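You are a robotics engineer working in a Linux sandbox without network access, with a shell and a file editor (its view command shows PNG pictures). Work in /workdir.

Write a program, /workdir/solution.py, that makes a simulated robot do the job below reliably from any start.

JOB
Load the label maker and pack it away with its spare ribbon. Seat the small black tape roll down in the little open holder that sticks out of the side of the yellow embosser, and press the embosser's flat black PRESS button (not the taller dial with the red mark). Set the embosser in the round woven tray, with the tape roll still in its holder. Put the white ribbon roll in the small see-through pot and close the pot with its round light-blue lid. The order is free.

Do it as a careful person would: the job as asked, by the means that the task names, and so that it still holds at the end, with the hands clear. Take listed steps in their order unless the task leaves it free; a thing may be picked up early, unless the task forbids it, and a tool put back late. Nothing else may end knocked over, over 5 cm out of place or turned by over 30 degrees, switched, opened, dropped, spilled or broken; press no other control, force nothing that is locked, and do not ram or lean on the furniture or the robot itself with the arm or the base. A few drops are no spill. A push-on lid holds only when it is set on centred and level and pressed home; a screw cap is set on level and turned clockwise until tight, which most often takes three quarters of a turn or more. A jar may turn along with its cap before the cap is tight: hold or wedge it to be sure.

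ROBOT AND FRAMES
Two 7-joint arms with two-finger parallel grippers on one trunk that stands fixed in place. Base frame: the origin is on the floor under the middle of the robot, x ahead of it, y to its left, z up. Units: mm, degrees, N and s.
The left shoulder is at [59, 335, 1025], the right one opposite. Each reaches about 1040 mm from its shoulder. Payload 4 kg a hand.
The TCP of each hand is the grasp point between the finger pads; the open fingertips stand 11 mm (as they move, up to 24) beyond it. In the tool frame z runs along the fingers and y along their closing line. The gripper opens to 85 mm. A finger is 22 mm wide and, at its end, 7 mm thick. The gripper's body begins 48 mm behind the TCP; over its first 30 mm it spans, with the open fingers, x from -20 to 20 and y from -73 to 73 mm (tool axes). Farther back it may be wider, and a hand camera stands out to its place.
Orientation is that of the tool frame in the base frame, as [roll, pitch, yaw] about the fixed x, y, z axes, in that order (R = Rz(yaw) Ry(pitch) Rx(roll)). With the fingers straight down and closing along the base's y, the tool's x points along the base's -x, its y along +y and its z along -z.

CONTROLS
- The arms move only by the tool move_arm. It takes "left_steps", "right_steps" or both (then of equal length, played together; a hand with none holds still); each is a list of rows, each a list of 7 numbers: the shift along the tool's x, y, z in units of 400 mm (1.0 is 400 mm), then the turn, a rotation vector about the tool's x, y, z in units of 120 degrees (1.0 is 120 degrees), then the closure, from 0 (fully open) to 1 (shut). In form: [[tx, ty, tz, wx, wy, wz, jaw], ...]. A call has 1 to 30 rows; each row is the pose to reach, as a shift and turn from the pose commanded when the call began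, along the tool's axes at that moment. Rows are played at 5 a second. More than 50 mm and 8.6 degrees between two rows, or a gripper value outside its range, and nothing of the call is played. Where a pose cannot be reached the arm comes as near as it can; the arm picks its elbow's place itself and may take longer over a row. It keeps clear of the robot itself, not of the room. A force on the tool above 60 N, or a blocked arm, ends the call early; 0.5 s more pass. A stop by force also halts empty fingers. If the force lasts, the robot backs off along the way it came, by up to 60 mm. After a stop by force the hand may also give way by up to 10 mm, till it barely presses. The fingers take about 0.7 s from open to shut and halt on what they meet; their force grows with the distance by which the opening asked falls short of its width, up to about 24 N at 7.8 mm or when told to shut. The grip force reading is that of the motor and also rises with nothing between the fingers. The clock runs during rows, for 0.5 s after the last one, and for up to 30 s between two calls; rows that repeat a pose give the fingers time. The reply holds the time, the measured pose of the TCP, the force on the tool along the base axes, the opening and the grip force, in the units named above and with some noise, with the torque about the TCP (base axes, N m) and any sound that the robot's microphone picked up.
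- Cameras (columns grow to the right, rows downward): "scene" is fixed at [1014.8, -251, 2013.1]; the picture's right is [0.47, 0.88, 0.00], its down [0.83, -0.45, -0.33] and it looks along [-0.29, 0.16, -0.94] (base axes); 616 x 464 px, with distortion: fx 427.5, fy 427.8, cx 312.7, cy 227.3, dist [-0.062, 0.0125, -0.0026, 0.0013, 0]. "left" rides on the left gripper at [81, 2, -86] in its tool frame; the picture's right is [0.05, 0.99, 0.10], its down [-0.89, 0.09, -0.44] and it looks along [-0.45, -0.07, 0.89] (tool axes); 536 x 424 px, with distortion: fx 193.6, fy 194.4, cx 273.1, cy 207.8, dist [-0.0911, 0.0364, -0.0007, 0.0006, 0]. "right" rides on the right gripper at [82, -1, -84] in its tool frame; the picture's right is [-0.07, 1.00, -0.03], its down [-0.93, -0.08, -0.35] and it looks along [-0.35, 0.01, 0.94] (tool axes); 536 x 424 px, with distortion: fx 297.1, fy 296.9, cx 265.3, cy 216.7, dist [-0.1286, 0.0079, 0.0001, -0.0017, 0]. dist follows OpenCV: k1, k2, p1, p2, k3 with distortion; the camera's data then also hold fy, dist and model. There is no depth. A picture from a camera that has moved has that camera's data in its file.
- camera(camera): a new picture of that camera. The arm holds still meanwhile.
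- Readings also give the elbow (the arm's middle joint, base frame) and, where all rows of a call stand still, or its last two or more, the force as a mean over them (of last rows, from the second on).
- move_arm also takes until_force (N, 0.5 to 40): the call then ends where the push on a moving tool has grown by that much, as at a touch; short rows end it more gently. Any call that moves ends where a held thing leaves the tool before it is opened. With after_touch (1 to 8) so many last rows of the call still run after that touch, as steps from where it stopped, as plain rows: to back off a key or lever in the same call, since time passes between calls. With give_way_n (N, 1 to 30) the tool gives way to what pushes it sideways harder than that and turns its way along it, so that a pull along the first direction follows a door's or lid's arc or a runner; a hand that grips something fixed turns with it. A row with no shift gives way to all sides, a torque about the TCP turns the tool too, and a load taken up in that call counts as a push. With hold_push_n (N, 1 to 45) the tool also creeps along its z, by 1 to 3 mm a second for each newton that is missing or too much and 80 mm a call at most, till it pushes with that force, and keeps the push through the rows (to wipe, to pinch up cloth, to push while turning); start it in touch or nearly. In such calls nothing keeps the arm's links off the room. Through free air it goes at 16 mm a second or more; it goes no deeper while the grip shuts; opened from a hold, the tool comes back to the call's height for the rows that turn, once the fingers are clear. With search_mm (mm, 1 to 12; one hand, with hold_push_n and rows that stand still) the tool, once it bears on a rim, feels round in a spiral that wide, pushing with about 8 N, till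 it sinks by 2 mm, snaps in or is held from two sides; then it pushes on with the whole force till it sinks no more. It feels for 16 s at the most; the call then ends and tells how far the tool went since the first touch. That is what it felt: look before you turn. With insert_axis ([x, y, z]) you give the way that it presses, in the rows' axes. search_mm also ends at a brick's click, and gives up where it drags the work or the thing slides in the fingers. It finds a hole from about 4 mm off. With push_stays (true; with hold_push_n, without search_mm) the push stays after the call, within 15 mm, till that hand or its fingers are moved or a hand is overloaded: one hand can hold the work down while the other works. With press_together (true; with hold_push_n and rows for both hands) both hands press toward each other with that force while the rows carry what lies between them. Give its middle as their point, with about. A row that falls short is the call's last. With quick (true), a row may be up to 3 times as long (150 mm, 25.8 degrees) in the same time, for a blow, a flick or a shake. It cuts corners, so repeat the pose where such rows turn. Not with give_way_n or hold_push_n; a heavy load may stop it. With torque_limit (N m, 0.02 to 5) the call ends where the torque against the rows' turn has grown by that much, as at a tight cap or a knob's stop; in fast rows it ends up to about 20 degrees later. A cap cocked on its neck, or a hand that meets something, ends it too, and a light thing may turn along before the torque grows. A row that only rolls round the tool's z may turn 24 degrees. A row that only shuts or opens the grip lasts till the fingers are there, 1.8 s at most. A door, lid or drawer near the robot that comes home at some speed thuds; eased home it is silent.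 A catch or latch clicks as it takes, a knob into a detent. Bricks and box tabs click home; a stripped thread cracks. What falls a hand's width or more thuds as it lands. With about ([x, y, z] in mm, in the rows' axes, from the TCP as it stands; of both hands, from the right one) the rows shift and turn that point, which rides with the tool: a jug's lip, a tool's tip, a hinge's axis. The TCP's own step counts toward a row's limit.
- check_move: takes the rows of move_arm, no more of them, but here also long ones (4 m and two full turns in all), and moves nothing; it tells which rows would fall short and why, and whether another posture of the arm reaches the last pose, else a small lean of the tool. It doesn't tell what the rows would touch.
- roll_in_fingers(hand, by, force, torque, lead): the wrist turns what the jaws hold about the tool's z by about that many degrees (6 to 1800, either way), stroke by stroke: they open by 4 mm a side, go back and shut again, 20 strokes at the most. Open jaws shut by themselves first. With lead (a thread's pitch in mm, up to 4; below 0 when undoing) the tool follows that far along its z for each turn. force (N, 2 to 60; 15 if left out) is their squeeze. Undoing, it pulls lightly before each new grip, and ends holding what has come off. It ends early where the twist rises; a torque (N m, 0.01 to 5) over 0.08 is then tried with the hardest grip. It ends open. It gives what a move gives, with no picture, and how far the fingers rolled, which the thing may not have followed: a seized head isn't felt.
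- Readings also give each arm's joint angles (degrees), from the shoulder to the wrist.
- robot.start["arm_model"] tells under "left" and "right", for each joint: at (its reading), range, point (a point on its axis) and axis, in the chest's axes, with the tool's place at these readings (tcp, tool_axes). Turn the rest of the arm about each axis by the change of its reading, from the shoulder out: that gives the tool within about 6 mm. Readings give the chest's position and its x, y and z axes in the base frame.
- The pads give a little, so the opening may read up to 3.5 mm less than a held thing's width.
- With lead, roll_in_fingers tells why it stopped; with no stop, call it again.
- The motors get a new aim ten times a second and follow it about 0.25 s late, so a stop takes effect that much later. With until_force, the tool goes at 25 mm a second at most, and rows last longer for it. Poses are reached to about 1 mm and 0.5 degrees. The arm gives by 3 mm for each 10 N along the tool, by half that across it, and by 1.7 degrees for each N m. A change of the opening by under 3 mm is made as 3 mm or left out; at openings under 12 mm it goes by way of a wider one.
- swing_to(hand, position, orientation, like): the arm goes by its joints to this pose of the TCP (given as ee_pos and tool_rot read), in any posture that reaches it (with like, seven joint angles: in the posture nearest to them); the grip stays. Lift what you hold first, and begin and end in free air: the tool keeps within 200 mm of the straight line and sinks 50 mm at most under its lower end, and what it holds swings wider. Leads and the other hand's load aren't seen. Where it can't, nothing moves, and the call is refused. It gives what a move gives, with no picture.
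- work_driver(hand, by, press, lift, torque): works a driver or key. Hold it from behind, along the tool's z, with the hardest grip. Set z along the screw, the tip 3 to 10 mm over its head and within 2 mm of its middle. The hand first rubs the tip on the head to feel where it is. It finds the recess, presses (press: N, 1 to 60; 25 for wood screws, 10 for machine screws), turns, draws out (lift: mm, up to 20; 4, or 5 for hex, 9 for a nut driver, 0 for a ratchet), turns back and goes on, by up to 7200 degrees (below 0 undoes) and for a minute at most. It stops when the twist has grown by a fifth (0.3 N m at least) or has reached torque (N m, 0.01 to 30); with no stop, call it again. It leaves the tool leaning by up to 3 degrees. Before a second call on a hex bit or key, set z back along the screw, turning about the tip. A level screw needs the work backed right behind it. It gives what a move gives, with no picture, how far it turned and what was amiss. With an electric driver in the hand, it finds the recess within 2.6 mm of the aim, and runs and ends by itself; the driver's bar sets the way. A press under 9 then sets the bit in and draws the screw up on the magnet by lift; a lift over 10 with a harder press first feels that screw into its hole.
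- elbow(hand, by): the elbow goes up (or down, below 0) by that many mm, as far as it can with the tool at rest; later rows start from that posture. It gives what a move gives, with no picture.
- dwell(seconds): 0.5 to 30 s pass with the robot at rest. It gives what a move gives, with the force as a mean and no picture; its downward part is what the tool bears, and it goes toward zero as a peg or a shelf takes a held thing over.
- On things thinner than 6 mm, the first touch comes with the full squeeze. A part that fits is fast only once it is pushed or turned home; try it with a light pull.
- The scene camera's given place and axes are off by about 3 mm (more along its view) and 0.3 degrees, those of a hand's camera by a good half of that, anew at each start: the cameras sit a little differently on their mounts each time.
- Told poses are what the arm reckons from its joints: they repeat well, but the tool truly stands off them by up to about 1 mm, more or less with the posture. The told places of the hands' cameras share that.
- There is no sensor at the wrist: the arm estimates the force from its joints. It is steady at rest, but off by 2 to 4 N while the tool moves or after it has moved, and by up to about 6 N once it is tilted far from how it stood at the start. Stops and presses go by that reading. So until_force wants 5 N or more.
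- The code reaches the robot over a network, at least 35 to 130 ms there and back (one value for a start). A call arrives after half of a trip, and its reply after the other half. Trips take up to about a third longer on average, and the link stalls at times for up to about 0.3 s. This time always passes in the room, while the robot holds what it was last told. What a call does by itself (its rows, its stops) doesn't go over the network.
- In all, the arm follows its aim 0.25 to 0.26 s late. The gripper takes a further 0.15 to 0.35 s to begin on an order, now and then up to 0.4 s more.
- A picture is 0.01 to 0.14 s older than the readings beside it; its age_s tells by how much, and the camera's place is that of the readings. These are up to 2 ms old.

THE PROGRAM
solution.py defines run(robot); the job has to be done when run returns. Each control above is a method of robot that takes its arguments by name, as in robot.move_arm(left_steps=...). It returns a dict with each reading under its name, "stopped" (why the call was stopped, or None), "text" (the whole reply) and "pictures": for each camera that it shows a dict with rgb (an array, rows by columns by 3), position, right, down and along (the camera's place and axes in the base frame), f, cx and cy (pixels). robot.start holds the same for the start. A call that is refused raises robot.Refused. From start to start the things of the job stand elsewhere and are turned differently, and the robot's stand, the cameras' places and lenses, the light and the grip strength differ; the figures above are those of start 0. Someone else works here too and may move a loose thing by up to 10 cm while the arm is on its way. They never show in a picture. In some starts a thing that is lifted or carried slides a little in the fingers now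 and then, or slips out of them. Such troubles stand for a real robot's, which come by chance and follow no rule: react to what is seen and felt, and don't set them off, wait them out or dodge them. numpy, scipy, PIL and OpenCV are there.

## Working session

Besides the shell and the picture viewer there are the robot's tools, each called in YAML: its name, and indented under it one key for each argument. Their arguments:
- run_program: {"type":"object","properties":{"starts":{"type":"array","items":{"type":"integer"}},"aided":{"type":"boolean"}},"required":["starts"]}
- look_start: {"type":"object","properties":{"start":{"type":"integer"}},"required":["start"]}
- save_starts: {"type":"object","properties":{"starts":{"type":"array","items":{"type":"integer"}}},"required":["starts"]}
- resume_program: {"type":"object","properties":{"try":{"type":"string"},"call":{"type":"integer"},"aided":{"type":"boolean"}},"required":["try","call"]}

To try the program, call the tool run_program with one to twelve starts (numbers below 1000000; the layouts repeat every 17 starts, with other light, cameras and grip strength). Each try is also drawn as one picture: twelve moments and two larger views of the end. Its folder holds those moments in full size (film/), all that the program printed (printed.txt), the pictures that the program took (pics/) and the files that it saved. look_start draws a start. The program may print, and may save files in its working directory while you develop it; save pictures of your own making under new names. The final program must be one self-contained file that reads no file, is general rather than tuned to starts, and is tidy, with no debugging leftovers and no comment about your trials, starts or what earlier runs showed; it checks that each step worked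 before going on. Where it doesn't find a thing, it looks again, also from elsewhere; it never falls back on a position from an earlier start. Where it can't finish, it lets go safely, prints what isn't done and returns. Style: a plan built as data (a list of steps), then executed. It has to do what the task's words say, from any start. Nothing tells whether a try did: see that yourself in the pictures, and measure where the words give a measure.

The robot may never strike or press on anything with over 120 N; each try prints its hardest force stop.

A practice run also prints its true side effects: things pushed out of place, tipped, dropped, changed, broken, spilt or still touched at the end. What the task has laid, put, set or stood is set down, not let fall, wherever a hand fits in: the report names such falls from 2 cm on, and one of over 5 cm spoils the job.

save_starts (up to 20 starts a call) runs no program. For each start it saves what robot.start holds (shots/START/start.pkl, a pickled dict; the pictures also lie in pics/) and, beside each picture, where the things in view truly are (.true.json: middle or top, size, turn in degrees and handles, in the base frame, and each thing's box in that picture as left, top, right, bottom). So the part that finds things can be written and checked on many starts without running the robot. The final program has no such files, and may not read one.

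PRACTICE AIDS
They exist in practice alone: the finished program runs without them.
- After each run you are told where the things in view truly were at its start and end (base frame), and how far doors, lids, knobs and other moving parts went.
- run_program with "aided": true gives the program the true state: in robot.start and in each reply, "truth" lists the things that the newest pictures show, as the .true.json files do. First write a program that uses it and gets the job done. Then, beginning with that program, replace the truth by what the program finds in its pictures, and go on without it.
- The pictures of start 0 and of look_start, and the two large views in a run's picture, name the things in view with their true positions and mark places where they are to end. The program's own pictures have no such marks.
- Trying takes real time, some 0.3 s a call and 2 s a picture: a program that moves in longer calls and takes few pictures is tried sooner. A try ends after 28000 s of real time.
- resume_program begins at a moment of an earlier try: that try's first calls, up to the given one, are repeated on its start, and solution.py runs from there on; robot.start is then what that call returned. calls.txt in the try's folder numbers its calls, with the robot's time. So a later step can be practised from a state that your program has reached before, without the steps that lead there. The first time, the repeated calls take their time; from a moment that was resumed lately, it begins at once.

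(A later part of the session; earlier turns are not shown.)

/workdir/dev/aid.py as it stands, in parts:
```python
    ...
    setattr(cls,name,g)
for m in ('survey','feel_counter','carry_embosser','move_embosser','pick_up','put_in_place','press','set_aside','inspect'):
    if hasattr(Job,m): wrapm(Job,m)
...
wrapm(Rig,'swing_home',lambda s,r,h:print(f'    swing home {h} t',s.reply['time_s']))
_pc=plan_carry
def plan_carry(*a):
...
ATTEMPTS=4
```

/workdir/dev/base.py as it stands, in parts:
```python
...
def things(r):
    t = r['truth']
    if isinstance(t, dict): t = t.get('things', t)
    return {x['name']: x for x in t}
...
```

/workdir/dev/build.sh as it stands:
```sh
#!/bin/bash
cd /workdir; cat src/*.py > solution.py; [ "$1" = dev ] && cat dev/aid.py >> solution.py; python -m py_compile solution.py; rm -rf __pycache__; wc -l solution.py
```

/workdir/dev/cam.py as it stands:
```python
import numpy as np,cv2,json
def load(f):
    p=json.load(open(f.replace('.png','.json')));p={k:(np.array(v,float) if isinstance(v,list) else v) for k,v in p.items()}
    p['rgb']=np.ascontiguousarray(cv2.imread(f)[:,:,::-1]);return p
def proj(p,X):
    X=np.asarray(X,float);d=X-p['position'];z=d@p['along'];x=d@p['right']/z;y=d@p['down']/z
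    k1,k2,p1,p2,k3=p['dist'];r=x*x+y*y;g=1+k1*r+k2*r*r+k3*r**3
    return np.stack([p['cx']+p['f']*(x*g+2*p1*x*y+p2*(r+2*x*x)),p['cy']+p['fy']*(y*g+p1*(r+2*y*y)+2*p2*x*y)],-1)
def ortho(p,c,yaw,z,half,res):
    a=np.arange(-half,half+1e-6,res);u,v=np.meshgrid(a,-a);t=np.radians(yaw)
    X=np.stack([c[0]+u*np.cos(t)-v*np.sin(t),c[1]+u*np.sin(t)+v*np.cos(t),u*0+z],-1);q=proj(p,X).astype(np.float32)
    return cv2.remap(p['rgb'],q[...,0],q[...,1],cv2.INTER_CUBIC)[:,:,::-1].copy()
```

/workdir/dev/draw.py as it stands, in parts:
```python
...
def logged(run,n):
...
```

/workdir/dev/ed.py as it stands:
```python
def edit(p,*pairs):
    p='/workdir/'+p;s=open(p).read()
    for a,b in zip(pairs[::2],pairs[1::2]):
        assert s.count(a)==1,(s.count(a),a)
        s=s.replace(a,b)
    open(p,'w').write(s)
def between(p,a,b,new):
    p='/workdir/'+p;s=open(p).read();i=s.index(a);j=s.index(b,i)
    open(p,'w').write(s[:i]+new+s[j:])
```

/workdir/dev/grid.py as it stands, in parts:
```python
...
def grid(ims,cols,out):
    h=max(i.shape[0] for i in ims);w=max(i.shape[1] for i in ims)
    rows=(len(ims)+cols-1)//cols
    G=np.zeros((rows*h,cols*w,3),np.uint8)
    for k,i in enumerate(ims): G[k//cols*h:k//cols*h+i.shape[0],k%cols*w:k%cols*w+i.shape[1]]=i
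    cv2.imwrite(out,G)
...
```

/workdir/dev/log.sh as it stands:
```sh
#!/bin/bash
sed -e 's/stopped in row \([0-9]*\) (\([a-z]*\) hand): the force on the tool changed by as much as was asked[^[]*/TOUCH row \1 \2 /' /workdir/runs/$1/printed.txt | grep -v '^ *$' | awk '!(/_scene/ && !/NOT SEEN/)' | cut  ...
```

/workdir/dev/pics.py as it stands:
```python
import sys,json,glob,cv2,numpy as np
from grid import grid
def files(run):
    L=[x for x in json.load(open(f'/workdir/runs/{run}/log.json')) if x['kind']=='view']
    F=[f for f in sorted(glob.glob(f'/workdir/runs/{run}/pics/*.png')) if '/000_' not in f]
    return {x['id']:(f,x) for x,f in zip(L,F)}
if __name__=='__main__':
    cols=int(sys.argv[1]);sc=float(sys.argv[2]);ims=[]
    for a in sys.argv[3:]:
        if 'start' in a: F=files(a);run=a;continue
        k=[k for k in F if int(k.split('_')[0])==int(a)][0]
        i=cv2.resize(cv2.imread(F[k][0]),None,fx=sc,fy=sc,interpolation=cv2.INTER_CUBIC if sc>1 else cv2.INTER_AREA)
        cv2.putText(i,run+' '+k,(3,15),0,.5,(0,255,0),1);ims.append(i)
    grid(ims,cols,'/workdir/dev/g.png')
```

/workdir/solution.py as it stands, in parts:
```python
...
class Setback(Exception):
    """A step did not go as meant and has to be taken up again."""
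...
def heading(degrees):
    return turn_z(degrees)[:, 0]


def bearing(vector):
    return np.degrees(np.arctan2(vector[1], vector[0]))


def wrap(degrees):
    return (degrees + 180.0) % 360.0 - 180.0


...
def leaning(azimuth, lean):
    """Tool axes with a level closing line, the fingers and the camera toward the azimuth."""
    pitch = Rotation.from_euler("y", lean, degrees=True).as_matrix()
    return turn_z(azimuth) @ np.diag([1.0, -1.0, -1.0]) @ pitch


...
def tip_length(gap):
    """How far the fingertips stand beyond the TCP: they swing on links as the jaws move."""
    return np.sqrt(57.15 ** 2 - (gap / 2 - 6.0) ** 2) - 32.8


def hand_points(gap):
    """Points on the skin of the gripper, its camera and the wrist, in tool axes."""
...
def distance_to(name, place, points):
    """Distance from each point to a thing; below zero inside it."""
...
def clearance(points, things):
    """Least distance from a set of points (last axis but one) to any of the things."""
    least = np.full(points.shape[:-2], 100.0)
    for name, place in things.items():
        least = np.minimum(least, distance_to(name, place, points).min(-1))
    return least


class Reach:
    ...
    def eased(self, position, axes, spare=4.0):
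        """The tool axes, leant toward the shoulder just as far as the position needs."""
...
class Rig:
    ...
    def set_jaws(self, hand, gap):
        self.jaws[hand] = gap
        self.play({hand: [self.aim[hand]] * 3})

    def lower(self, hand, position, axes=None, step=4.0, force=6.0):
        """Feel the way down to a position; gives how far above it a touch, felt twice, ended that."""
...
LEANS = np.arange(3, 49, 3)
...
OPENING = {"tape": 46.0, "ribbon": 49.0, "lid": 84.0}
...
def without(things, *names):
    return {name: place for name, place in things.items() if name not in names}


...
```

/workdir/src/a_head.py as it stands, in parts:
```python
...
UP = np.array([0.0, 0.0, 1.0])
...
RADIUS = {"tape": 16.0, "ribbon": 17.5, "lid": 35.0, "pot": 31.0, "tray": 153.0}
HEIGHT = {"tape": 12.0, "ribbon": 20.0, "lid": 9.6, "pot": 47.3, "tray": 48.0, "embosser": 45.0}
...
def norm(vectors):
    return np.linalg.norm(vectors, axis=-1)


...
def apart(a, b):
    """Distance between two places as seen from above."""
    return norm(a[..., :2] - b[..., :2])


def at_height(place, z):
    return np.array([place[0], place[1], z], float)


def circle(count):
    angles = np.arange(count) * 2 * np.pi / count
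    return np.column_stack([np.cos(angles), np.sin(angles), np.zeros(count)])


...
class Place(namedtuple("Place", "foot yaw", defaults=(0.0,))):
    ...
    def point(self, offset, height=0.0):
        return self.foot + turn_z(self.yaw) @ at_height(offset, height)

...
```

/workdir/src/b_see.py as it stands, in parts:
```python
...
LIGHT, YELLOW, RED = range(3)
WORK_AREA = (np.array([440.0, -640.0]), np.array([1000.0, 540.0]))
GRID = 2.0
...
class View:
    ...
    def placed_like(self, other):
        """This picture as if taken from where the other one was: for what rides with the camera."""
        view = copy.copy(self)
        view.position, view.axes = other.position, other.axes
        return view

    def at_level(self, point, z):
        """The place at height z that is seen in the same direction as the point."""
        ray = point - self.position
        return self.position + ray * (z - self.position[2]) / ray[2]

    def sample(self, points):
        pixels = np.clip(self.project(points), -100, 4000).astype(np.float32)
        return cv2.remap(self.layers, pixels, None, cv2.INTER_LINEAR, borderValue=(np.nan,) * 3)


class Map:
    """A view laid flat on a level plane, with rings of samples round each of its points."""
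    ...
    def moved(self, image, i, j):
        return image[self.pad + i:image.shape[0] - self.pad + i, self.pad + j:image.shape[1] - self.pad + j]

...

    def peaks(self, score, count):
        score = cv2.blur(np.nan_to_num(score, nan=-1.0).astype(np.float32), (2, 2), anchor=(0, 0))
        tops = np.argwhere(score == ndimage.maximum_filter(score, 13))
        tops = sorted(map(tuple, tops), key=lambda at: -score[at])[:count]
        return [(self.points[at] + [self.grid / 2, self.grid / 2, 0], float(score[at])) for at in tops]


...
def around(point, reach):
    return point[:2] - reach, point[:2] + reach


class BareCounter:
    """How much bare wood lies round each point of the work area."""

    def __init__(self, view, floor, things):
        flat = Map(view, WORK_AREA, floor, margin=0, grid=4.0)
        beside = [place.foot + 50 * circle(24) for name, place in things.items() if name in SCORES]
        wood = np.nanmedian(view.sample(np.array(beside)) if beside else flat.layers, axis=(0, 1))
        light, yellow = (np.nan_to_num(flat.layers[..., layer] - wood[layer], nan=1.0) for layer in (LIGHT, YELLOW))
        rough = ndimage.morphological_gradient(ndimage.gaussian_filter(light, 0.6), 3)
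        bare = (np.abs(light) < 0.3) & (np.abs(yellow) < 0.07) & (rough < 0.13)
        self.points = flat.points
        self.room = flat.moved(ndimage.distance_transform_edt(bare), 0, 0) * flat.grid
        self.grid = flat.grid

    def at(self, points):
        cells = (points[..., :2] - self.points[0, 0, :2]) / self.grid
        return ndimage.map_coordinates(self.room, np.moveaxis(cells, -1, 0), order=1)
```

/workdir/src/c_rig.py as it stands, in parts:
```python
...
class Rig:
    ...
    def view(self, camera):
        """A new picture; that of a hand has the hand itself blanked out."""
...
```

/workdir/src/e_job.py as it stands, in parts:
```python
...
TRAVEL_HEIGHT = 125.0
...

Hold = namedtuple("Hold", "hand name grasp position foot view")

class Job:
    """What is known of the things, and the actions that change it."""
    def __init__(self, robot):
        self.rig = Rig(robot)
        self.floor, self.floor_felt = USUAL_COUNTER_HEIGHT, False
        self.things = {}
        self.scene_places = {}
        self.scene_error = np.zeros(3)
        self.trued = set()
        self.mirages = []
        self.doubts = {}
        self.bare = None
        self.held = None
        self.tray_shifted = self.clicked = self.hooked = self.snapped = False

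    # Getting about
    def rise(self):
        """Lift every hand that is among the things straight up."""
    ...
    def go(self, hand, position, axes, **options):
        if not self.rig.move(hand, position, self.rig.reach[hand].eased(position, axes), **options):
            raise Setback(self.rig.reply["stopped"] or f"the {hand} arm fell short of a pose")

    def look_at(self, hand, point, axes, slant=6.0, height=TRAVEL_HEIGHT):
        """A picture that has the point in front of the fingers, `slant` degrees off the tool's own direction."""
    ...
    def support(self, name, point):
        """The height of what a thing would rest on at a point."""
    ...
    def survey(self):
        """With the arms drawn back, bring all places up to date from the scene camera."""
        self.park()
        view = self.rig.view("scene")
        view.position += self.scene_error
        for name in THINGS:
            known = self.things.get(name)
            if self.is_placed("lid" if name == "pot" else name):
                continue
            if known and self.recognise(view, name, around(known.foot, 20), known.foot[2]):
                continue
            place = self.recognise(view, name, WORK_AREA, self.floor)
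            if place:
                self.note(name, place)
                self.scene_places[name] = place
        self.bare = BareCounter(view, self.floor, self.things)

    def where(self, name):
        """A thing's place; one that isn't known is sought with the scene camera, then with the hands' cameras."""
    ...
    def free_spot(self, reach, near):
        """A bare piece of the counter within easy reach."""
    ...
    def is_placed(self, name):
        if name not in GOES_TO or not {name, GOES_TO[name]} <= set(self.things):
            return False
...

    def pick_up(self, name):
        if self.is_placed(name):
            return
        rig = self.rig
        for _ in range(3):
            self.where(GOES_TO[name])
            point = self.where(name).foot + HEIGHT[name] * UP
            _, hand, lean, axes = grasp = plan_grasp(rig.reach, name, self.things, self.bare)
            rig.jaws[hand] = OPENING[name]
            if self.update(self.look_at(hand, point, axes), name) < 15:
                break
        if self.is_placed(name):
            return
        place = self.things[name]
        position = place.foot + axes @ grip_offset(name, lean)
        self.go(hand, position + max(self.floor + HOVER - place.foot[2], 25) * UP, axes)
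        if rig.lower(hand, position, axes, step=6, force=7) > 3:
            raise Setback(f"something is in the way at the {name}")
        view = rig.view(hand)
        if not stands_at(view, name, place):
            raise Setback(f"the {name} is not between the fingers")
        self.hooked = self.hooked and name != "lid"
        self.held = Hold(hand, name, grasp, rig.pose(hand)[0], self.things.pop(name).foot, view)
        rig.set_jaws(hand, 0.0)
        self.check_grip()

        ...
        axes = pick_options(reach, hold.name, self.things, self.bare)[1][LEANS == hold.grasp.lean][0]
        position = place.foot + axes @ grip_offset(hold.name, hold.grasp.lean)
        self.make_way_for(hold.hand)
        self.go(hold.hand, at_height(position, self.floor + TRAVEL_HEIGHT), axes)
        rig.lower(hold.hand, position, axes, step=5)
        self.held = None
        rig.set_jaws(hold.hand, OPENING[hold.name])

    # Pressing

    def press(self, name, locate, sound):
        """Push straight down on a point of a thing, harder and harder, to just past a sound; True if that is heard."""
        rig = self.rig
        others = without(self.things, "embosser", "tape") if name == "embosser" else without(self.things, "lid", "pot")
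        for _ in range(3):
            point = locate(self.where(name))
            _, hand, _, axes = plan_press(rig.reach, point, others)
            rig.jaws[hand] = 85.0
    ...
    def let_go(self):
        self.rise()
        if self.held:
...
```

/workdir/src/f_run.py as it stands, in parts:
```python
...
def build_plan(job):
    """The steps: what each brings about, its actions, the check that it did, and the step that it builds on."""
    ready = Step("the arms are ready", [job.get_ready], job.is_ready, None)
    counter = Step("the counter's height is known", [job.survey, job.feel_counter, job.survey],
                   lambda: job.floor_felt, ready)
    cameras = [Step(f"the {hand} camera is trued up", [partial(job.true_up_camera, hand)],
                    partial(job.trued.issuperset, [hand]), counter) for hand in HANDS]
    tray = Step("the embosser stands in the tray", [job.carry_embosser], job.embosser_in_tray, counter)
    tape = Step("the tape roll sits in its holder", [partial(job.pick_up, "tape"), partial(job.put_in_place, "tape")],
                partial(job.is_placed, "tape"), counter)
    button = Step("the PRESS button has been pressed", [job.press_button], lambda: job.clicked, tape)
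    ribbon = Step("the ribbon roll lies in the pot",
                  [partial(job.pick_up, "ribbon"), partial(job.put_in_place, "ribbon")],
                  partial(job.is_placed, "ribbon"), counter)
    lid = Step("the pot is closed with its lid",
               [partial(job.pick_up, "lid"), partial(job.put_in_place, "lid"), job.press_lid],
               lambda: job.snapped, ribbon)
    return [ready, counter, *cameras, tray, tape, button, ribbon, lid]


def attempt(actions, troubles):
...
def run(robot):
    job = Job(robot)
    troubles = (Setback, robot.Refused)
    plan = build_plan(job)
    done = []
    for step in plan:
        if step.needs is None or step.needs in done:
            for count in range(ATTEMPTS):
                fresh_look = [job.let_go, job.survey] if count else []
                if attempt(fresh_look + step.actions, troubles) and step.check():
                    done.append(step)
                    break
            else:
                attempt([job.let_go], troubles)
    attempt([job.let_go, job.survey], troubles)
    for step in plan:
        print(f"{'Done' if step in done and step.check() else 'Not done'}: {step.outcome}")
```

View /workdir/dev/g.png

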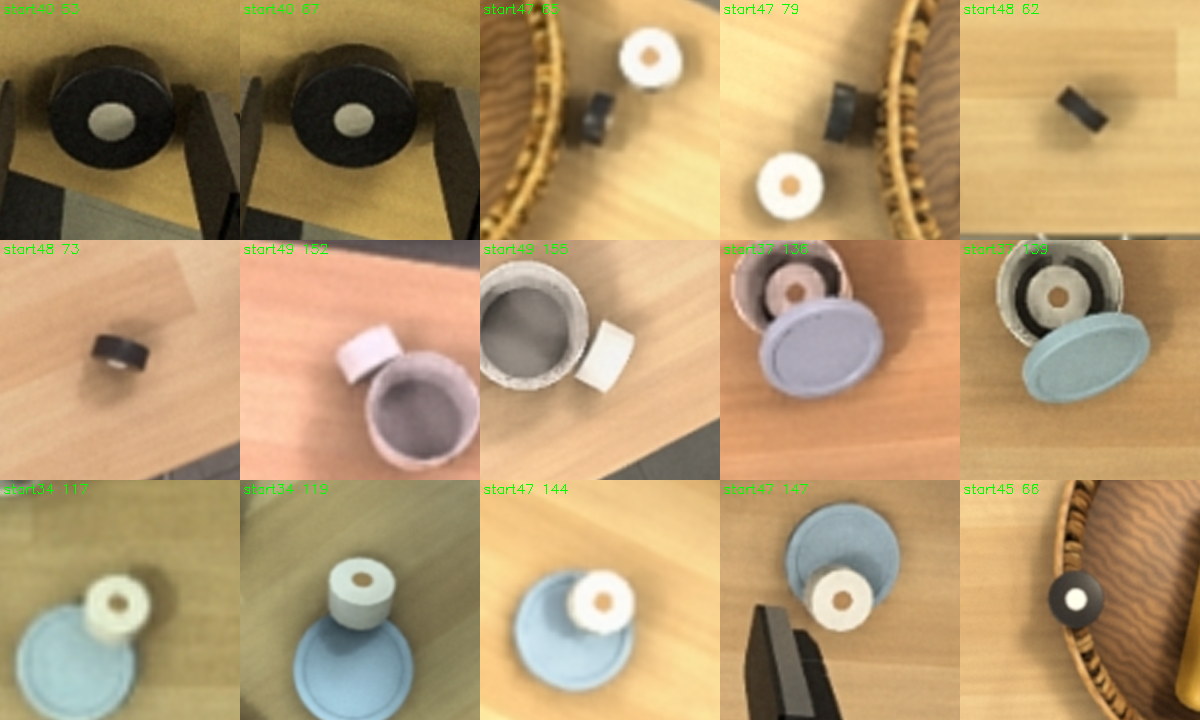

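```bash
cd /workdir/dev && cat lib.py | head -20 && python - <<'E'
from ed import edit
edit('src/b_see.py','''class BareCounter:''','''def newcomers(before, after, name, z):
    """Where the scene camera shows something of a thing's size on what was bare before, the clearest first."""
    first, second = (Map(view, WORK_AREA, z, margin=0) for view in (before.placed_like(after), after))
    duller = np.nan_to_num(first.moved(first.layers - second.layers, 0, 0)[..., YELLOW]).clip(0)
    spots = first.peaks(ndimage.gaussian_filter(duller, RADIUS[name] / 2 / GRID), 3)
    return [point for point, change in spots if change > 0.04]


def lying_askew(view, name, point, colour):
    """From above: the middle of a tilted round thing near a point, and the bearing of its level diameter."""
    flat = Map(view, around(point, 2.5 * RADIUS[name]), point[2], margin=0, grid=1.0)
    unlike = norm((flat.moved(flat.layers, 0, 0) - colour) * [0.15, 1, 1])
    patches, count = ndimage.label(ndimage.binary_opening(unlike < 0.45 * np.nanpercentile(unlike, 75), iterations=3))
    for patch in range(1, count + 1):
        middle, sides, angle = cv2.minAreaRect(flat.points[patches == patch][:, :2].astype(np.float32))
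        middle, excess = at_height(middle, point[2]), np.array(sides) / (2 * RADIUS[name]) - 1
        if np.abs(excess).min() < 0.17 and excess.max() < 0.3 and apart(middle, point) < RADIUS[name]:
            return middle, angle + 90 * np.abs(excess).argmin()
    return None


class BareCounter:''')
E
cat > t20.py <<'E'
from draw import *
import re
R='036_start';ims=[]
for s,name,ref,now,looks in ((47,'tape',10,65,(79,)),(48,'tape',10,62,(73,76)),(49,'ribbon',None,152,(155,)),(37,'lid',None,136,(139,)),(34,'ribbon',None,117,(119,)),(47,'ribbon',None,144,(147,)),(45,'tape',10,62,(66,))):
    run=R+str(s);txt=open(f'../runs/{run}/printed.txt').read()
    g=int(re.search(r'(\d+)_\w+ stands_at '+name,txt).group(1))
    if ref is None: ref=max(int(k[:3]) for k in files(run) if 'scene' in k and int(k[:3])<g)
    gv,gt=logged(run,g);colour=np.nanmedian(gv.sample(gt[name].foot+HEIGHT[name]*UP+.7*RADIUS[name]*circle(16)),axis=0)
    a,_=logged(run,ref);b,T=logged(run,now);z=T['tray'].foot[2]+.9*RADIUS[name]
    N=newcomers(a,b,name,z);print(s,name,'true',T[name].foot,N,colour.round(2))
    p=min(N,key=lambda q:apart(q,T[name].foot))
    for l in looks:
        v,_=logged(run,l);r=lying_askew(v,name,p,colour);print('   ',l,r)
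        flat = Map(v, around(p, 2.5 * RADIUS[name]), p[2], margin=0, grid=1.0)
        u = norm((flat.moved(flat.layers, 0, 0) - colour) * [0.15, 1, 1]);u=np.nan_to_num(u/np.nanpercentile(u,75),nan=1)
        i=np.dstack([np.clip(u*200,0,255)]*3).astype(np.uint8);i[u<.45,2]=200
        ims.append(cv2.resize(i,(260,260),interpolation=cv2.INTER_NEAREST))
grid(ims,4,'g.png')
E
python t20.py
```

```text
import glob,json,pickle,sys,time
def source(parts='abcdef'):
    return '\n'.join(open(f).read().rstrip('\n')+'\n' for f in sorted(glob.glob('/workdir/src/*.py')) if f.split('/')[-1][0] in parts)
exec(compile(source(),'src','exec'))
NAMES={'embossing tape roll':'tape','ribbon roll':'ribbon','lid':'lid','weaning pot':'pot','seagrass tray':'tray','tape embosser':'embosser'}
def to_places(t):
    o={}
    for x in t:
        n=NAMES.get(x['name'])
        if n:
            p=Place(at_height(x['centre'],x['foot_top_z'][0]),x['yaw'])
            if n=='embosser': p=Place(p.point([-21.5,0]),p.yaw)
            o[n]=p
    return o
def truth(s):
    o={}
    for f in glob.glob('/workdir/shots/*/pics/000_*.true.json'):
        if int(f.split('/')[3])%17==s%17: o.update(to_places(json.load(open(f))['things']))
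    return o
def start(s): return pickle.load(open(f'/workdir/shots/{s}/start.pkl','rb'))Traceback (most recent call last):
  File "/workdir/dev/t20.py", line 8, in <module>
    gv,gt=logged(run,g);colour=np.nanmedian(gv.sample(gt[name].foot+HEIGHT[name]*UP+.7*RADIUS[name]*circle(16)),axis=0)
                                            ~~~~~~~~~^^^^^^^^^^^^^^^^^^^^^^^^^^^^^^^^^^^^^^^^^^^^^^^^^^^^^^^^^^
  File "src", line 238, in sample
cv2.error: OpenCV(4.12.0) /io/opencv/modules/imgproc/src/imgwarp.cpp:1821: error: (-215:Assertion failed) ((map1.type() == CV_32FC2 || map1.type() == CV_16SC2) && map2.empty()) || (map1.type() == CV_32FC1 && map2.type() == CV_32FC1) in function 'remap'
```

View /workdir/dev/g.png

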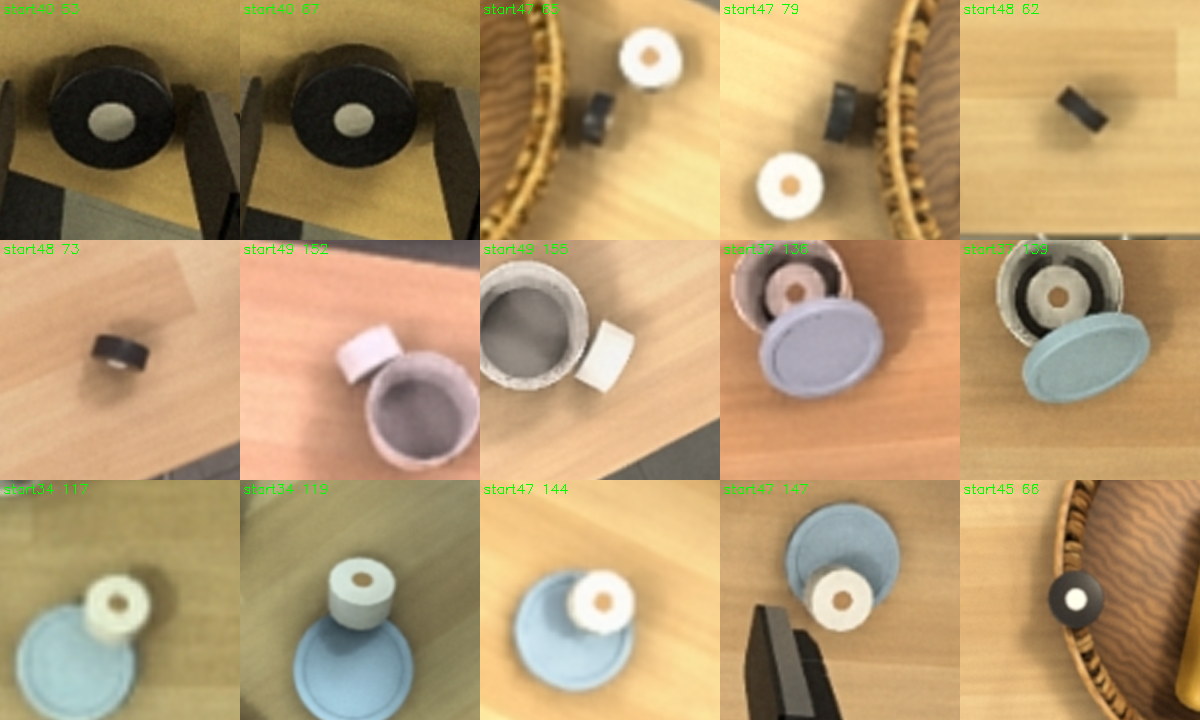

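```bash
cd /workdir/dev && python - <<'E'
from ed import edit,between
between('src/b_see.py','def newcomers','class BareCounter:','''def colour_of(view, name, foot):
    band = foot + HEIGHT[name] * UP + 0.7 * RADIUS[name] * circle(16)
    return np.nanmedian(view.sample(band[None]), axis=(0, 1))


def newcomers(before, after, name, foot, z):
    """Where the colour of a thing that stood at `foot` has turned up between two scene views, the clearest first."""
    colour = colour_of(before, name, foot)
    first, second = (Map(view, WORK_AREA, z, margin=0) for view in (before, after))
    gain = np.nan_to_num(first.unlike(colour) - second.unlike(colour)).clip(0)
    spots = first.peaks(ndimage.gaussian_filter(gain, RADIUS[name] / 2 / GRID), 3)
    return [point for point, change in spots if change > 0.04]


def lying_askew(view, name, point, colour):
    """From above: the middle of a tilted round thing near a point, and the bearing of its level diameter."""
    flat = Map(view, around(point, 2.5 * RADIUS[name]), point[2], margin=0, grid=1.0)
    unlike = flat.unlike(colour)
    alike = ndimage.binary_fill_holes(unlike < 0.45 * np.nanpercentile(unlike, 75))
    patches, count = ndimage.label(ndimage.binary_opening(alike, iterations=3))
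    for patch in range(1, count + 1):
        middle, sides, angle = cv2.minAreaRect(flat.points[patches == patch][:, :2].astype(np.float32))
        middle, excess = at_height(middle, point[2]), np.array(sides) / (2 * RADIUS[name]) - 1
        if np.abs(excess).min() < 0.17 and excess.max() < 0.3 and apart(middle, point) < RADIUS[name]:
            return middle, angle + 90 * np.abs(excess).argmin()
    return None


''')
edit('src/b_see.py','''    def peaks(self, score, count):''','''    def unlike(self, colour):
        return norm((self.moved(self.layers, 0, 0) - colour) * [0.15, 1, 1])

    def peaks(self, score, count):''')
E
cat > t20.py <<'E'
from draw import *
import re
np.set_printoptions(suppress=True,precision=2)
R='036_start';ims=[]
for s,name,ref,now,looks in ((47,'tape',10,65,(79,)),(48,'tape',10,62,(73,76)),(49,'ribbon',None,152,(155,)),(37,'lid',None,136,(139,)),(34,'ribbon',None,117,(119,)),(47,'ribbon',None,144,(147,)),(45,'tape',10,62,(66,))):
    run=R+str(s);txt=open(f'../runs/{run}/printed.txt').read()
    g=int(re.search(r'(\d+)_\w+ stands_at '+name,txt).group(1))
    if ref is None: ref=max(int(k[:3]) for k in files(run) if 'scene' in k and int(k[:3])<g)
    gv,gt=logged(run,g);colour=colour_of(gv,name,gt[name].foot)
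    a,_=logged(run,ref);b,T=logged(run,now);z=T['tray'].foot[2]+.9*RADIUS[name]
    N=newcomers(a,b,name,gt[name].foot,z);print(s,name,'true',T[name].foot,N,colour.round(2))
    p=min(N,key=lambda q:apart(q,T[name].foot))
    for l in looks:
        v,_=logged(run,l);r=lying_askew(v,name,p,colour);print('   ',l,r)
        flat = Map(v, around(p, 2.5 * RADIUS[name]), p[2], margin=0, grid=1.0)
        u = flat.unlike(colour);u=np.nan_to_num(u/np.nanpercentile(u,75),nan=1)
        i=np.dstack([np.clip(u*200,0,255)]*3).astype(np.uint8);i[u<.45,2]=200
        ims.append(cv2.resize(i,(260,260),interpolation=cv2.INTER_NEAREST))
grid(ims,4,'g.png')
E
python t20.py
```

```text
47 tape true [ 649. -118.  891.] [array([743. ,  73. , 911.4]), array([741. , 113. , 911.4]), array([647. , 153. , 911.4])] [ 4.11  0.06 -0.03]
    79 None
48 tape true [612.  71. 897.] [array([681. ,  29. , 913.4]), array([763. ,  17. , 913.4]), array([735. ,  17. , 913.4])] [3.69 0.01 0.01]
    73 None
    76 None
49 ribbon true [605.  10. 903.] [array([601.  ,  13.  , 922.75])] [ 5.52  0.04 -0.  ]
    155 (array([605.1 ,   7.28, 922.75]), np.float64(130.10091018676758))
37 lid true [682. 344. 890.] [array([683. , 341. , 932.5])] [ 5.42 -0.01 -0.04]
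    139 (array([695.5, 342.5, 932.5]), np.float64(180.0))
34 ribbon true [717. 215. 902.] [array([ 697.  , -511.  ,  919.75]), array([717.  , 211.  , 919.75]), array([ 645.  , -301.  ,  919.75])] [ 5.31  0.01 -0.04]
    119 (array([719.  , 213.5 , 919.75]), np.float64(45.0))
47 ribbon true [669. 248. 907.] [array([657.  , 255.  , 912.75])] [ 5.52  0.05 -0.02]
    147 (array([668.98, 245.84, 912.75]), np.float64(128.65980911254883))
45 tape true [ 761. -215.  942.] [array([755. , -65. , 908.4]), array([ 721. , -365. ,  908.4]), array([857. , -57. , 908.4])] [ 3.54  0.07 -0.01]
    66 None
```

View /workdir/dev/g.png

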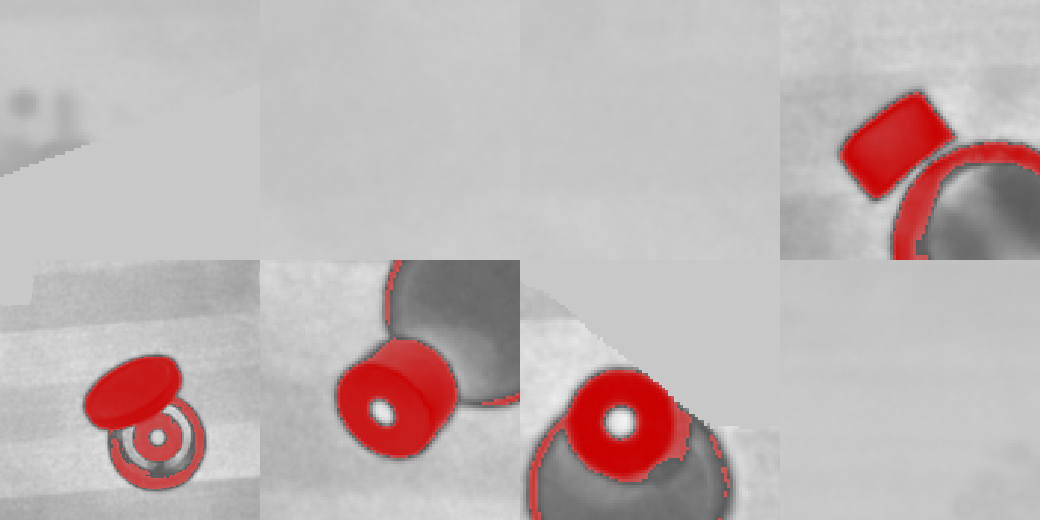

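```bash
cd /workdir/dev && python - <<'E'
from ed import edit,between
between('src/b_see.py','def lying_askew','class BareCounter:','''def lying_askew(view, name, point, colour):
    """From above: the middle of a tilted round thing near a point, and the bearing of its level diameter."""
    flat = Map(view, around(point, 2.5 * RADIUS[name]), point[2], margin=0, grid=1.0)
    unlike = flat.unlike(colour)
    for limit in np.nanpercentile(unlike, 75) * np.array([0.27, 0.36, 0.45]):
        alike = ndimage.binary_opening(ndimage.binary_fill_holes(unlike < limit), iterations=3)
        patches, count = ndimage.label(alike)
        for patch in range(1, count + 1):
            middle, sides, angle = cv2.minAreaRect(flat.points[patches == patch][:, :2].astype(np.float32))
            middle, excess = at_height(middle, point[2]), np.array(sides) / (2 * RADIUS[name]) - 1
            if np.abs(excess).min() < 0.15 and excess.max() < 0.3 and apart(middle, point) < RADIUS[name] + 8:
                return middle, angle + 90 * np.abs(excess).argmin()
    return None


''')
edit('dev/t20.py',"    p=min(N,key=lambda q:apart(q,T[name].foot))\n","    p=min(N,key=lambda q:apart(q,T[name].foot)) if name!='tape' else at_height(T[name].foot+3,z)\n")
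E
python t20.py
```

```text
47 tape true [ 649. -118.  891.] [array([743. ,  73. , 911.4]), array([741. , 113. , 911.4]), array([647. , 153. , 911.4])] [ 4.11  0.06 -0.03]
    79 (array([ 649.5, -117.5,  911.4]), np.float64(180.0))
48 tape true [612.  71. 897.] [array([681. ,  29. , 913.4]), array([763. ,  17. , 913.4]), array([735. ,  17. , 913.4])] [3.69 0.01 0.01]
    73 None
    76 None
49 ribbon true [605.  10. 903.] [array([601.  ,  13.  , 922.75])] [ 5.52  0.04 -0.  ]
    155 (array([605.03,   7.32, 922.75]), np.float64(129.80556869506836))
37 lid true [682. 344. 890.] [array([683. , 341. , 932.5])] [ 5.42 -0.01 -0.04]
    139 (array([685.3, 343.4, 932.5]), np.float64(116.56505012512207))
34 ribbon true [717. 215. 902.] [array([ 697.  , -511.  ,  919.75]), array([717.  , 211.  , 919.75]), array([ 645.  , -301.  ,  919.75])] [ 5.31  0.01 -0.04]
    119 (array([719.25, 213.25, 919.75]), np.float64(45.0))
47 ribbon true [669. 248. 907.] [array([657.  , 255.  , 912.75])] [ 5.52  0.05 -0.02]
    147 (array([667.75, 245.25, 912.75]), np.float64(45.0))
45 tape true [ 761. -215.  942.] [array([755. , -65. , 908.4]), array([ 721. , -365. ,  908.4]), array([857. , -57. , 908.4])] [ 3.54  0.07 -0.01]
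    66 (array([ 760.45, -208.  ,  908.4 ]), np.float64(39.55966567993164))
```

```bash
cd /workdir && cp -r src src_v042 && cd dev && python - <<'E'
from ed import edit,between
edit('src/e_job.py',
'"hand name grasp position foot view")','"hand name grasp position foot view scene colour")',
'''        self.bare = None
        self.held = None
''','''        self.fallen = {}
        self.scene = self.bare = self.held = None
''',
'''        view = self.rig.view("scene")
''','''        view = self.scene = self.rig.view("scene")
''',
'''    def pick_up(self, name):
        if self.is_placed(name):
            return
        rig = self.rig
''','''    def pick_up(self, name):
        """Take a thing that is not yet in its place; one that fell and can't be taken is laid flat for the next try."""
        fallen = self.fallen.get(name)
        try:
            if not self.is_placed(name):
                self.grip(name)
        except Setback:
            if fallen:
                self.seek_fallen(fallen)
            raise

    def grip(self, name):
        rig, foot = self.rig, self.where(name).foot
        scene, colour = self.scene, colour_of(self.scene, name, foot)
''',
'self.things.pop(name).foot, view)','self.things.pop(name).foot, view, scene, colour)',
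'''            self.held = None
            self.rig.set_jaws(hold.hand, OPENING[hold.name])
''','''            self.held, self.fallen[hold.name] = None, hold
            self.rig.set_jaws(hold.hand, OPENING[hold.name])
''',
'''    # Pressing
''','''    def seek_fallen(self, hold):
        """Look from above at whatever has turned up on the counter since a thing was lost."""
        self.survey()
        hand, name = hold.hand, hold.name
        self.rig.jaws[hand] = 85.0
        for point in newcomers(hold.scene, self.scene, name, hold.colour, self.floor + RADIUS[name]):
            point = self.scene.at_level(point, self.support(name, point) + 0.9 * RADIUS[name])
            view = self.look_at(hand, point, leaning(self.rig.reach[hand].azimuth(point), 9), slant=9)
            askew = lying_askew(view, name, point, colour_of(hold.view, name, hold.foot))
            if askew:
                self.lay_flat(hold, *askew)
                return

    def lay_flat(self, hold, middle, diameter):
        """Take a tilted thing across its level diameter and set it down tipped away from what it leant on."""
        rig, hand, name = self.rig, hold.hand, hold.name
        reach, others = rig.reach[hand], without(self.things, name)
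        prop = min(others, key=lambda other: distance_to(other, others[other], middle))
        wanted = bearing(middle - others[prop].foot) if name == "lid" else reach.azimuth(middle)
        azimuth = min(diameter + 90, diameter - 90, key=lambda way: abs(wrap(way - wanted)))
        rig.jaws[hand] = min(OPENING[name] + 6, 85.0)
        depth = tip_length(2 * RADIUS[name]) - 6
        axes = reach.eased(middle + depth * UP, leaning(azimuth, 0))
        position = middle - depth * axes[:, 2]
        if clearance(position + hand_points(rig.jaws[hand]) @ axes.T, others) < -4:
            raise Setback(f"there is no room to take the fallen {name}")
        self.go(hand, at_height(position, self.floor + TRAVEL_HEIGHT), axes)
        if rig.lower(hand, position, axes, step=6) > 5:
            raise Setback(f"something is in the way at the fallen {name}")
        self.things = others
        self.held = hold._replace(foot=middle, grasp=hold.grasp._replace(lean=LEANS[-1]))
        rig.set_jaws(hand, 0.0)
        self.let_go()

    # Pressing
''')
edit('src/b_see.py','''def newcomers(before, after, name, foot, z):
    """Where the colour of a thing that stood at `foot` has turned up between two scene views, the clearest first."""
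    colour = colour_of(before, name, foot)
''','''def newcomers(before, after, name, colour, z):
    """Where a patch of a thing's colour has turned up between two views, the clearest first."""
''')
edit('src/f_run.py','''[job.survey, job.feel_counter, job.survey],
                   lambda: job.floor_felt, ready)''','''[job.feel_counter], lambda: job.floor_felt, ready)''',
'''            for count in range(ATTEMPTS):
                fresh_look = [job.let_go, job.survey] if count else []
                if attempt(fresh_look + step.actions, troubles) and step.check():
''','''            for _ in range(ATTEMPTS):
                if attempt((fresh_look if step.needs else []) + step.actions, troubles) and step.check():
''',
'''            else:
                attempt([job.let_go], troubles)
    attempt([job.let_go, job.survey], troubles)
''','''    attempt(fresh_look, troubles)
''',
'''    done = []
''','''    fresh_look = [job.let_go, job.survey]
    done = []
''')
edit('dev/aid.py',"'set_aside','inspect'","'set_aside','inspect','seek_fallen','lay_flat'",
"_pc=plan_carry","""_nc,_la=newcomers,lying_askew
def newcomers(*a):
    r=_nc(*a);print('    newcomers',r);return r
def lying_askew(v,*a):
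    r=_la(v,*a);print('   ',v.picture['id'],'askew',r,a[1],a[2].round(3).tolist());return r
_pc=plan_carry""")
E
cat > askew.py <<'E'
# test only: leave each small thing askew once
_rng=np.random.default_rng();_dropped=set();_put=Job.put_in_place
def _put2(self,name):
    h=self.held
    if h and name not in _dropped:
        _dropped.add(name);rig=self.rig;hand=h.hand;reach=rig.reach[hand];self.rise()
        off=(h.position-h.foot-HEIGHT[name]/2*UP)@h.grasp.axes
        mode='side' if name=='tape' else 'pot' if name=='lid' else _rng.choice(['side','lid','lid'])
        az=_rng.uniform(-50,50)
        if mode=='side':
            p=self.free_spot(reach,h.foot+[_rng.uniform(0,150),_rng.uniform(-100,100),0])+62*UP;A=leaning(reach.azimuth(p)+az,min(h.grasp.lean+85,80))
        elif mode=='lid':
            p=self.things['lid'].foot+_rng.uniform(20,46)*heading(_rng.uniform(0,360))+24*UP;A=leaning(reach.azimuth(p),h.grasp.lean)
        else:
            az=_rng.uniform(-110,-60) if _rng.random()<.7 else _rng.uniform(60,110);pot=self.things['pot'].foot
            p=pot+44*heading(az)+56*UP;A=leaning(az+_rng.choice([0,180])*0,h.grasp.lean)
        self.go(hand,at_height(p+A@off,self.floor+130),A);rig.lower(hand,p+A@off,A,step=8)
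        print('DROP',name,mode);rig.set_jaws(hand,OPENING[name]);self.rise();rig.set_jaws(hand,0.)
    _put(self,name)
Job.put_in_place=_put2
E
cd ..; cat src/f_run.py; dev/build.sh dev; cat dev/askew.py >> solution.py
```

```text
# ---------------------------------------------------------------- the plan

Step = namedtuple("Step", "outcome actions check needs")
ATTEMPTS = 6


def build_plan(job):
    """The steps: what each brings about, its actions, the check that it did, and the step that it builds on."""
    ready = Step("the arms are ready", [job.get_ready], job.is_ready, None)
    counter = Step("the counter's height is known", [job.feel_counter], lambda: job.floor_felt, ready)
    cameras = [Step(f"the {hand} camera is trued up", [partial(job.true_up_camera, hand)],
                    partial(job.trued.issuperset, [hand]), counter) for hand in HANDS]
    tray = Step("the embosser stands in the tray", [job.carry_embosser], job.embosser_in_tray, counter)
    tape = Step("the tape roll sits in its holder", [partial(job.pick_up, "tape"), partial(job.put_in_place, "tape")],
                partial(job.is_placed, "tape"), counter)
    button = Step("the PRESS button has been pressed", [job.press_button], lambda: job.clicked, tape)
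    ribbon = Step("the ribbon roll lies in the pot",
                  [partial(job.pick_up, "ribbon"), partial(job.put_in_place, "ribbon")],
                  partial(job.is_placed, "ribbon"), counter)
    lid = Step("the pot is closed with its lid",
               [partial(job.pick_up, "lid"), partial(job.put_in_place, "lid"), job.press_lid],
               lambda: job.snapped, ribbon)
    return [ready, counter, *cameras, tray, tape, button, ribbon, lid]


def attempt(actions, troubles):
    try:
        for action in actions:
            action()
    except troubles as trouble:
        print(f"Setback: {trouble}")
        return False
    return True


def run(robot):
    job = Job(robot)
    troubles = (Setback, robot.Refused)
    plan = build_plan(job)
    fresh_look = [job.let_go, job.survey]
    done = []
    for step in plan:
        if step.needs is None or step.needs in done:
            for _ in range(ATTEMPTS):
                if attempt((fresh_look if step.needs else []) + step.actions, troubles) and step.check():
                    done.append(step)
                    break
    attempt(fresh_look, troubles)
    for step in plan:
        print(f"{'Done' if step in done and step.check() else 'Not done'}: {step.outcome}")
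1632 solution.py
```

run_program:
  starts: [48]
  aided: true

```text
start 48: the program ran to its end; ended at 425 s after 231 calls; force stops 0; side effects: tape roll tipped; picture: runs/043_start48/film.png
truly, at the start (base frame, mm): embossing tape roll middle [568.0, 194.0, 905.0], turned 79.0 degrees; tape embosser tape bay top [679.0, 49.0, 908.0], turned 94.0 degrees; tape embosser press button middle [658.0, -19.0, 948.0], slid to -0.0 (shut 0.0, open 3.0); tape embosser middle [702.0, 6.0, 922.0], turned 94.0 degrees; seagrass tray middle [710.0, -263.0, 923.0], turned -102.0 degrees; ribbon roll middle [602.0, -102.0, 909.0], turned -66.0 degrees; weaning pot middle [710.0, 249.0, 923.0], turned -98.0 degrees; lid middle [592.0, 302.0, 904.0], turned -55.0 degrees; stain brush middle [666.0, 377.0, 916.0], turned 18.0 degrees
truly, at the end (base frame, mm): embossing tape roll middle [659.0, -34.0, 915.0], turned -82.0 degrees; tape embosser tape bay top [670.0, -191.0, 914.0], turned 99.0 degrees; tape embosser press button middle [656.0, -260.0, 954.0], slid to -0.0 (shut 0.0, open 3.0); tape embosser middle [697.0, -232.0, 928.0], turned 99.0 degrees; seagrass tray middle [710.0, -263.0, 923.0], turned -102.0 degrees; weaning pot middle [711.0, 249.0, 923.0], turned -92.0 degrees; stained shirt middle [653.0, 531.0, 912.0], turned -94.0 degrees; stain brush middle [666.0, 377.0, 916.0], turned 18.0 degrees; lid middle [711.0, 249.0, 945.0], turned -121.0 degrees; tape embosser size wheel middle [735.0, -247.0, 961.0], turned to 0.0 degrees (shut 0.0, open 180.0); worn sock middle [816.0, 598.0, 902.0], its own corners [[786.0, 683.0, 902.0], [773.0, 523.0, 902.0], [841.0, 513.0, 902.0], [854.0, 673.0, 902.0]], 100% lying open
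truly, parts that move: tape embosser press button slides from 0 (shut) to 3 (open) mm: -0 at the start, -0 to -0 on the way, -0 at the end; tape embosser size wheel turns from 0 (shut) to 180 (open) degrees: 0 at the start, 0 to 0 on the way, 0 at the end; sorting island colours bin turns from 0 (shut) to 38 (open) degrees: -0 at the start, -0 to -0 on the way, -0 at the end; sorting island darks bin turns from 0 (shut) to 38 (open) degrees: -0 at the start, -0 to -0 on the way, -0 at the end; sorting island whites bin turns from 0 (shut) to 38 (open) degrees: -0 at the start, -0 to -0 on the way, -0 at the end
```

```bash
cd /workdir && dev/log.sh 043_start48 170 | sed -n '/DROP/,$p' | grep -v "lower short 0.0\|held lean" | head -120
```

```text
DROP tape side
#73 t150.0 put_in_place tape
      ~ tape now [645.  28. 899.] (was [598. 104. 899.]) tilt 0
Setback: the tape is not in the fingers
#77 t158.8 survey
#78 t158.8 pick_up tape
    080_right tape [646.5  29.2 898.8] -0.0 like 1.50 err [ 1.5  1.2 -0.2] -0.0 tilt 0
    083_right stands_at tape [ 0.4 -1.1  0. ] 0.94
#84 t171.3 put_in_place tape
    #85 t173.1  ['heard: thud'] [([646.1, 28.8, 1024.0], [-0.4, 1.7, 0.9], 22.8)]
    #86 t173.5 stopped in row 1 (right hand): the held thing left the tool; the commanded pose is now the measured one [] [([646.1, 28.6, 1024.2], [-0.5, 2.0, 0.9], 0.0)]
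Setback: stopped in row 1 (right hand): the held thing left the tool; the commanded pose is now the measured one
#89 t180.7 survey
      ~ tape now [644.  31. 899.] (was [645.  28. 899.]) tilt 0
#90 t180.7 pick_up tape
    092_right tape [645.7  32.1 898.8] 0.0 like 1.50 err [ 1.7  1.1 -0.2] 0.0 tilt 0
    095_right stands_at tape [-0.1 -0.3  0. ] 0.93
#96 t193.1 put_in_place tape
    #98 t197.1 stopped in row 8 (right hand): the held thing left the tool; the commanded pose is now the measured one ['heard: thud'] [([653.2, -52.7, 1024.4], [-1.5, 0.
Setback: stopped in row 8 (right hand): the held thing left the tool; the commanded pose is now the measured one
#101 t203.9 survey
      ~ tape now [659. -34. 894.] (was [644.  31. 899.]) tilt 90
    102_scene tape NOT SEEN [659. -34. 894.]
#102 t203.9 pick_up ribbon
    104_left ribbon [ 603.4 -101.7  898.8] 0.0 like 1.50 err [ 1.4  0.3 -0.2] 0.0 tilt 0
    107_left stands_at ribbon [-0.3 -1.   0. ] 1.00
DROP ribbon lid
#114 t230.4 put_in_place ribbon
      ~ ribbon now [631. 300. 897.] (was [ 602. -102.  899.]) tilt 33
Setback: the ribbon is not in the fingers
#118 t236.5 survey
    119_scene tape NOT SEEN [659. -34. 894.]
#119 t236.5 pick_up ribbon
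    121_left ribbon [637.6 300.9 898.8] 0.0 like 0.42 err [6.6 0.9 1.8] 0.0 tilt 33
    124_left stands_at ribbon [-3.3 -0.3  0. ] 0.48
#125 t246.8 put_in_place ribbon
      ~ ribbon now [646. 264. 986.] (was [631. 300. 897.]) tilt 32
    128_left pot [711.5 249.9 898.8] -0.0 like 1.50 err [ 1.5  0.9 -0.2] -0.0 tilt 0
      ~ ribbon now [672. 255. 956.] (was [646. 264. 986.]) tilt 32
    131_left stands_at pot [ 0.2 -0.   0. ] 1.00
      ~ ribbon now [705. 250. 903.] (was [672. 255. 956.]) tilt 32
    137_left pot [711.4 250.  898.8] -0.0 like 1.50 err [ 1.4  1.  -0.2] -0.0 tilt 0
    137_left stands_at pot [ 0. -0.  0.] 1.00
    137_left ribbon [711.4 250.  902.8] 0.0 like 0.00 err [ 6.4  0.  -0.2] 0.0 tilt 32
#138 t263.9 survey
    139_scene tape NOT SEEN [659. -34. 894.]
#139 t263.9 pick_up lid
    141_left lid [591.7 303.3 898.8] -0.0 like 1.50 err [ 1.7  1.3 -0.2] -0.0 tilt 0
    144_left stands_at lid [ 1.5 -0.8  0. ] 1.00
DROP lid pot
#151 t287.5 put_in_place lid
      ~ lid now [723. 285. 887.] (was [590. 302. 899.]) tilt 58
Setback: the lid is not in the fingers
#155 t298.1 survey
    156_scene lid NOT SEEN [723. 285. 887.]
    156_scene tape NOT SEEN [659. -34. 894.]
#156 t298.1 pick_up lid
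#156 t298.1 survey
    157_scene lid NOT SEEN [723. 285. 887.]
    157_scene tape NOT SEEN [659. -34. 894.]
    159_left lid NOT SEEN [723. 285. 887.]
    161_left lid NOT SEEN [723. 285. 887.]
    163_left lid NOT SEEN [723. 285. 887.]
    165_left lid NOT SEEN [723. 285. 887.]
    167_left lid NOT SEEN [723. 285. 887.]
    170_right lid NOT SEEN [723. 285. 887.]
    172_right lid NOT SEEN [723. 285. 887.]
    174_right lid NOT SEEN [723. 285. 887.]
    176_right lid NOT SEEN [723. 285. 887.]
#176 t325.6 seek_fallen
#176 t325.6 survey
    178_scene lid NOT SEEN [723. 285. 887.]
    178_scene tape NOT SEEN [659. -34. 894.]
    newcomers [array([721. , 289. , 933.8])]
    180_left askew (array([725.8, 281.4, 930.3]), np.float64(161.56504821777344)) [721.5 290.  930.3] [5.375999927520752, -0.06800000369548798, 0.004000000189989805]
#180 t330.9 lay_flat
#185 t342.7 set_aside
Setback: the lid is nowhere to be seen
#190 t359.5 survey
      ~ lid now [615. 290. 899.] (was [723. 285. 887.]) tilt 0
    191_scene tape NOT SEEN [659. -34. 894.]
#191 t359.5 pick_up lid
    193_left lid [615.8 290.  898.8] 0.0 like 1.50 err [ 0.8 -0.  -0.2] 0.0 tilt 0
    196_left stands_at lid [-0.2 -1.4  0. ] 1.00
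#197 t370.8 put_in_place lid
      ~ lid now [ 714.  311. 1004.] (was [615. 290. 899.]) tilt 0
    200_left pot [710.5 249.1 898.8] 0.0 like 1.50 err [ 0.5  0.1 -0.2] 0.0 tilt 0
      ~ lid now [709. 286. 957.] (was [ 714.  311. 1004.]) tilt 0
    203_left stands_at pot [-0.7 -0.2  0. ] 1.00
    #205 t380.1 TOUCH row 8 left [] [([707.5, 250.7, 965.6], [0.4, 1.5, 0.6], 69.2)]
    #206 t381.4 TOUCH row 4 left [] [([707.0, 250.6, 965.5], [0.9, 2.4, 1.3], 69.2)]
    lower short 12.2 give [0. 0. 0.]
    #209 t390.1 TOUCH row 4 left [] [([711.4, 240.7, 961.0], [0.4, 1.6, 0.8], 69.2)]
    #210 t391.5 TOUCH row 4 left [] [([711.1, 240.6, 960.9], [1.1, 1.5, 0.5], 69.2)]
    lower short 9.7 give [0. 0. 0.]
      ~ ribbon now [707. 243. 903.] (was [705. 250. 903.]) tilt 0
      ~ lid now [710. 249. 942.] (was [709. 286. 957.]) tilt 0
    216_left lid [710.  248.9 941.8] -0.0 like 1.50 err [-0.  -0.1 -0.2] -0.0 tilt 0
#216 t402.2 press lid snap
    218_left lid [711.3 249.  941.8] -0.0 like 1.50 err [ 1.3  0.  -0.2] -0.0 tilt 0
    #226 t417.6  ['heard: snap'] [([720.7, 248.0, 974.2], [-2.1, 0.6, 26.6], 0.0)]
#230 t425.0 survey
    231_scene tape NOT SEEN [659. -34. 894.]
Done: the arms are ready
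Done: the counter's height is known
Done: the left camera is trued up
Done: the right camera is trued up
Done: the embosser stands in the tray
Not done: the tape roll sits in its holder
Not done: the PRESS button has been pressed
Done: the ribbon roll lies in the pot
Done: the pot is closed with its lid
calls 231
```

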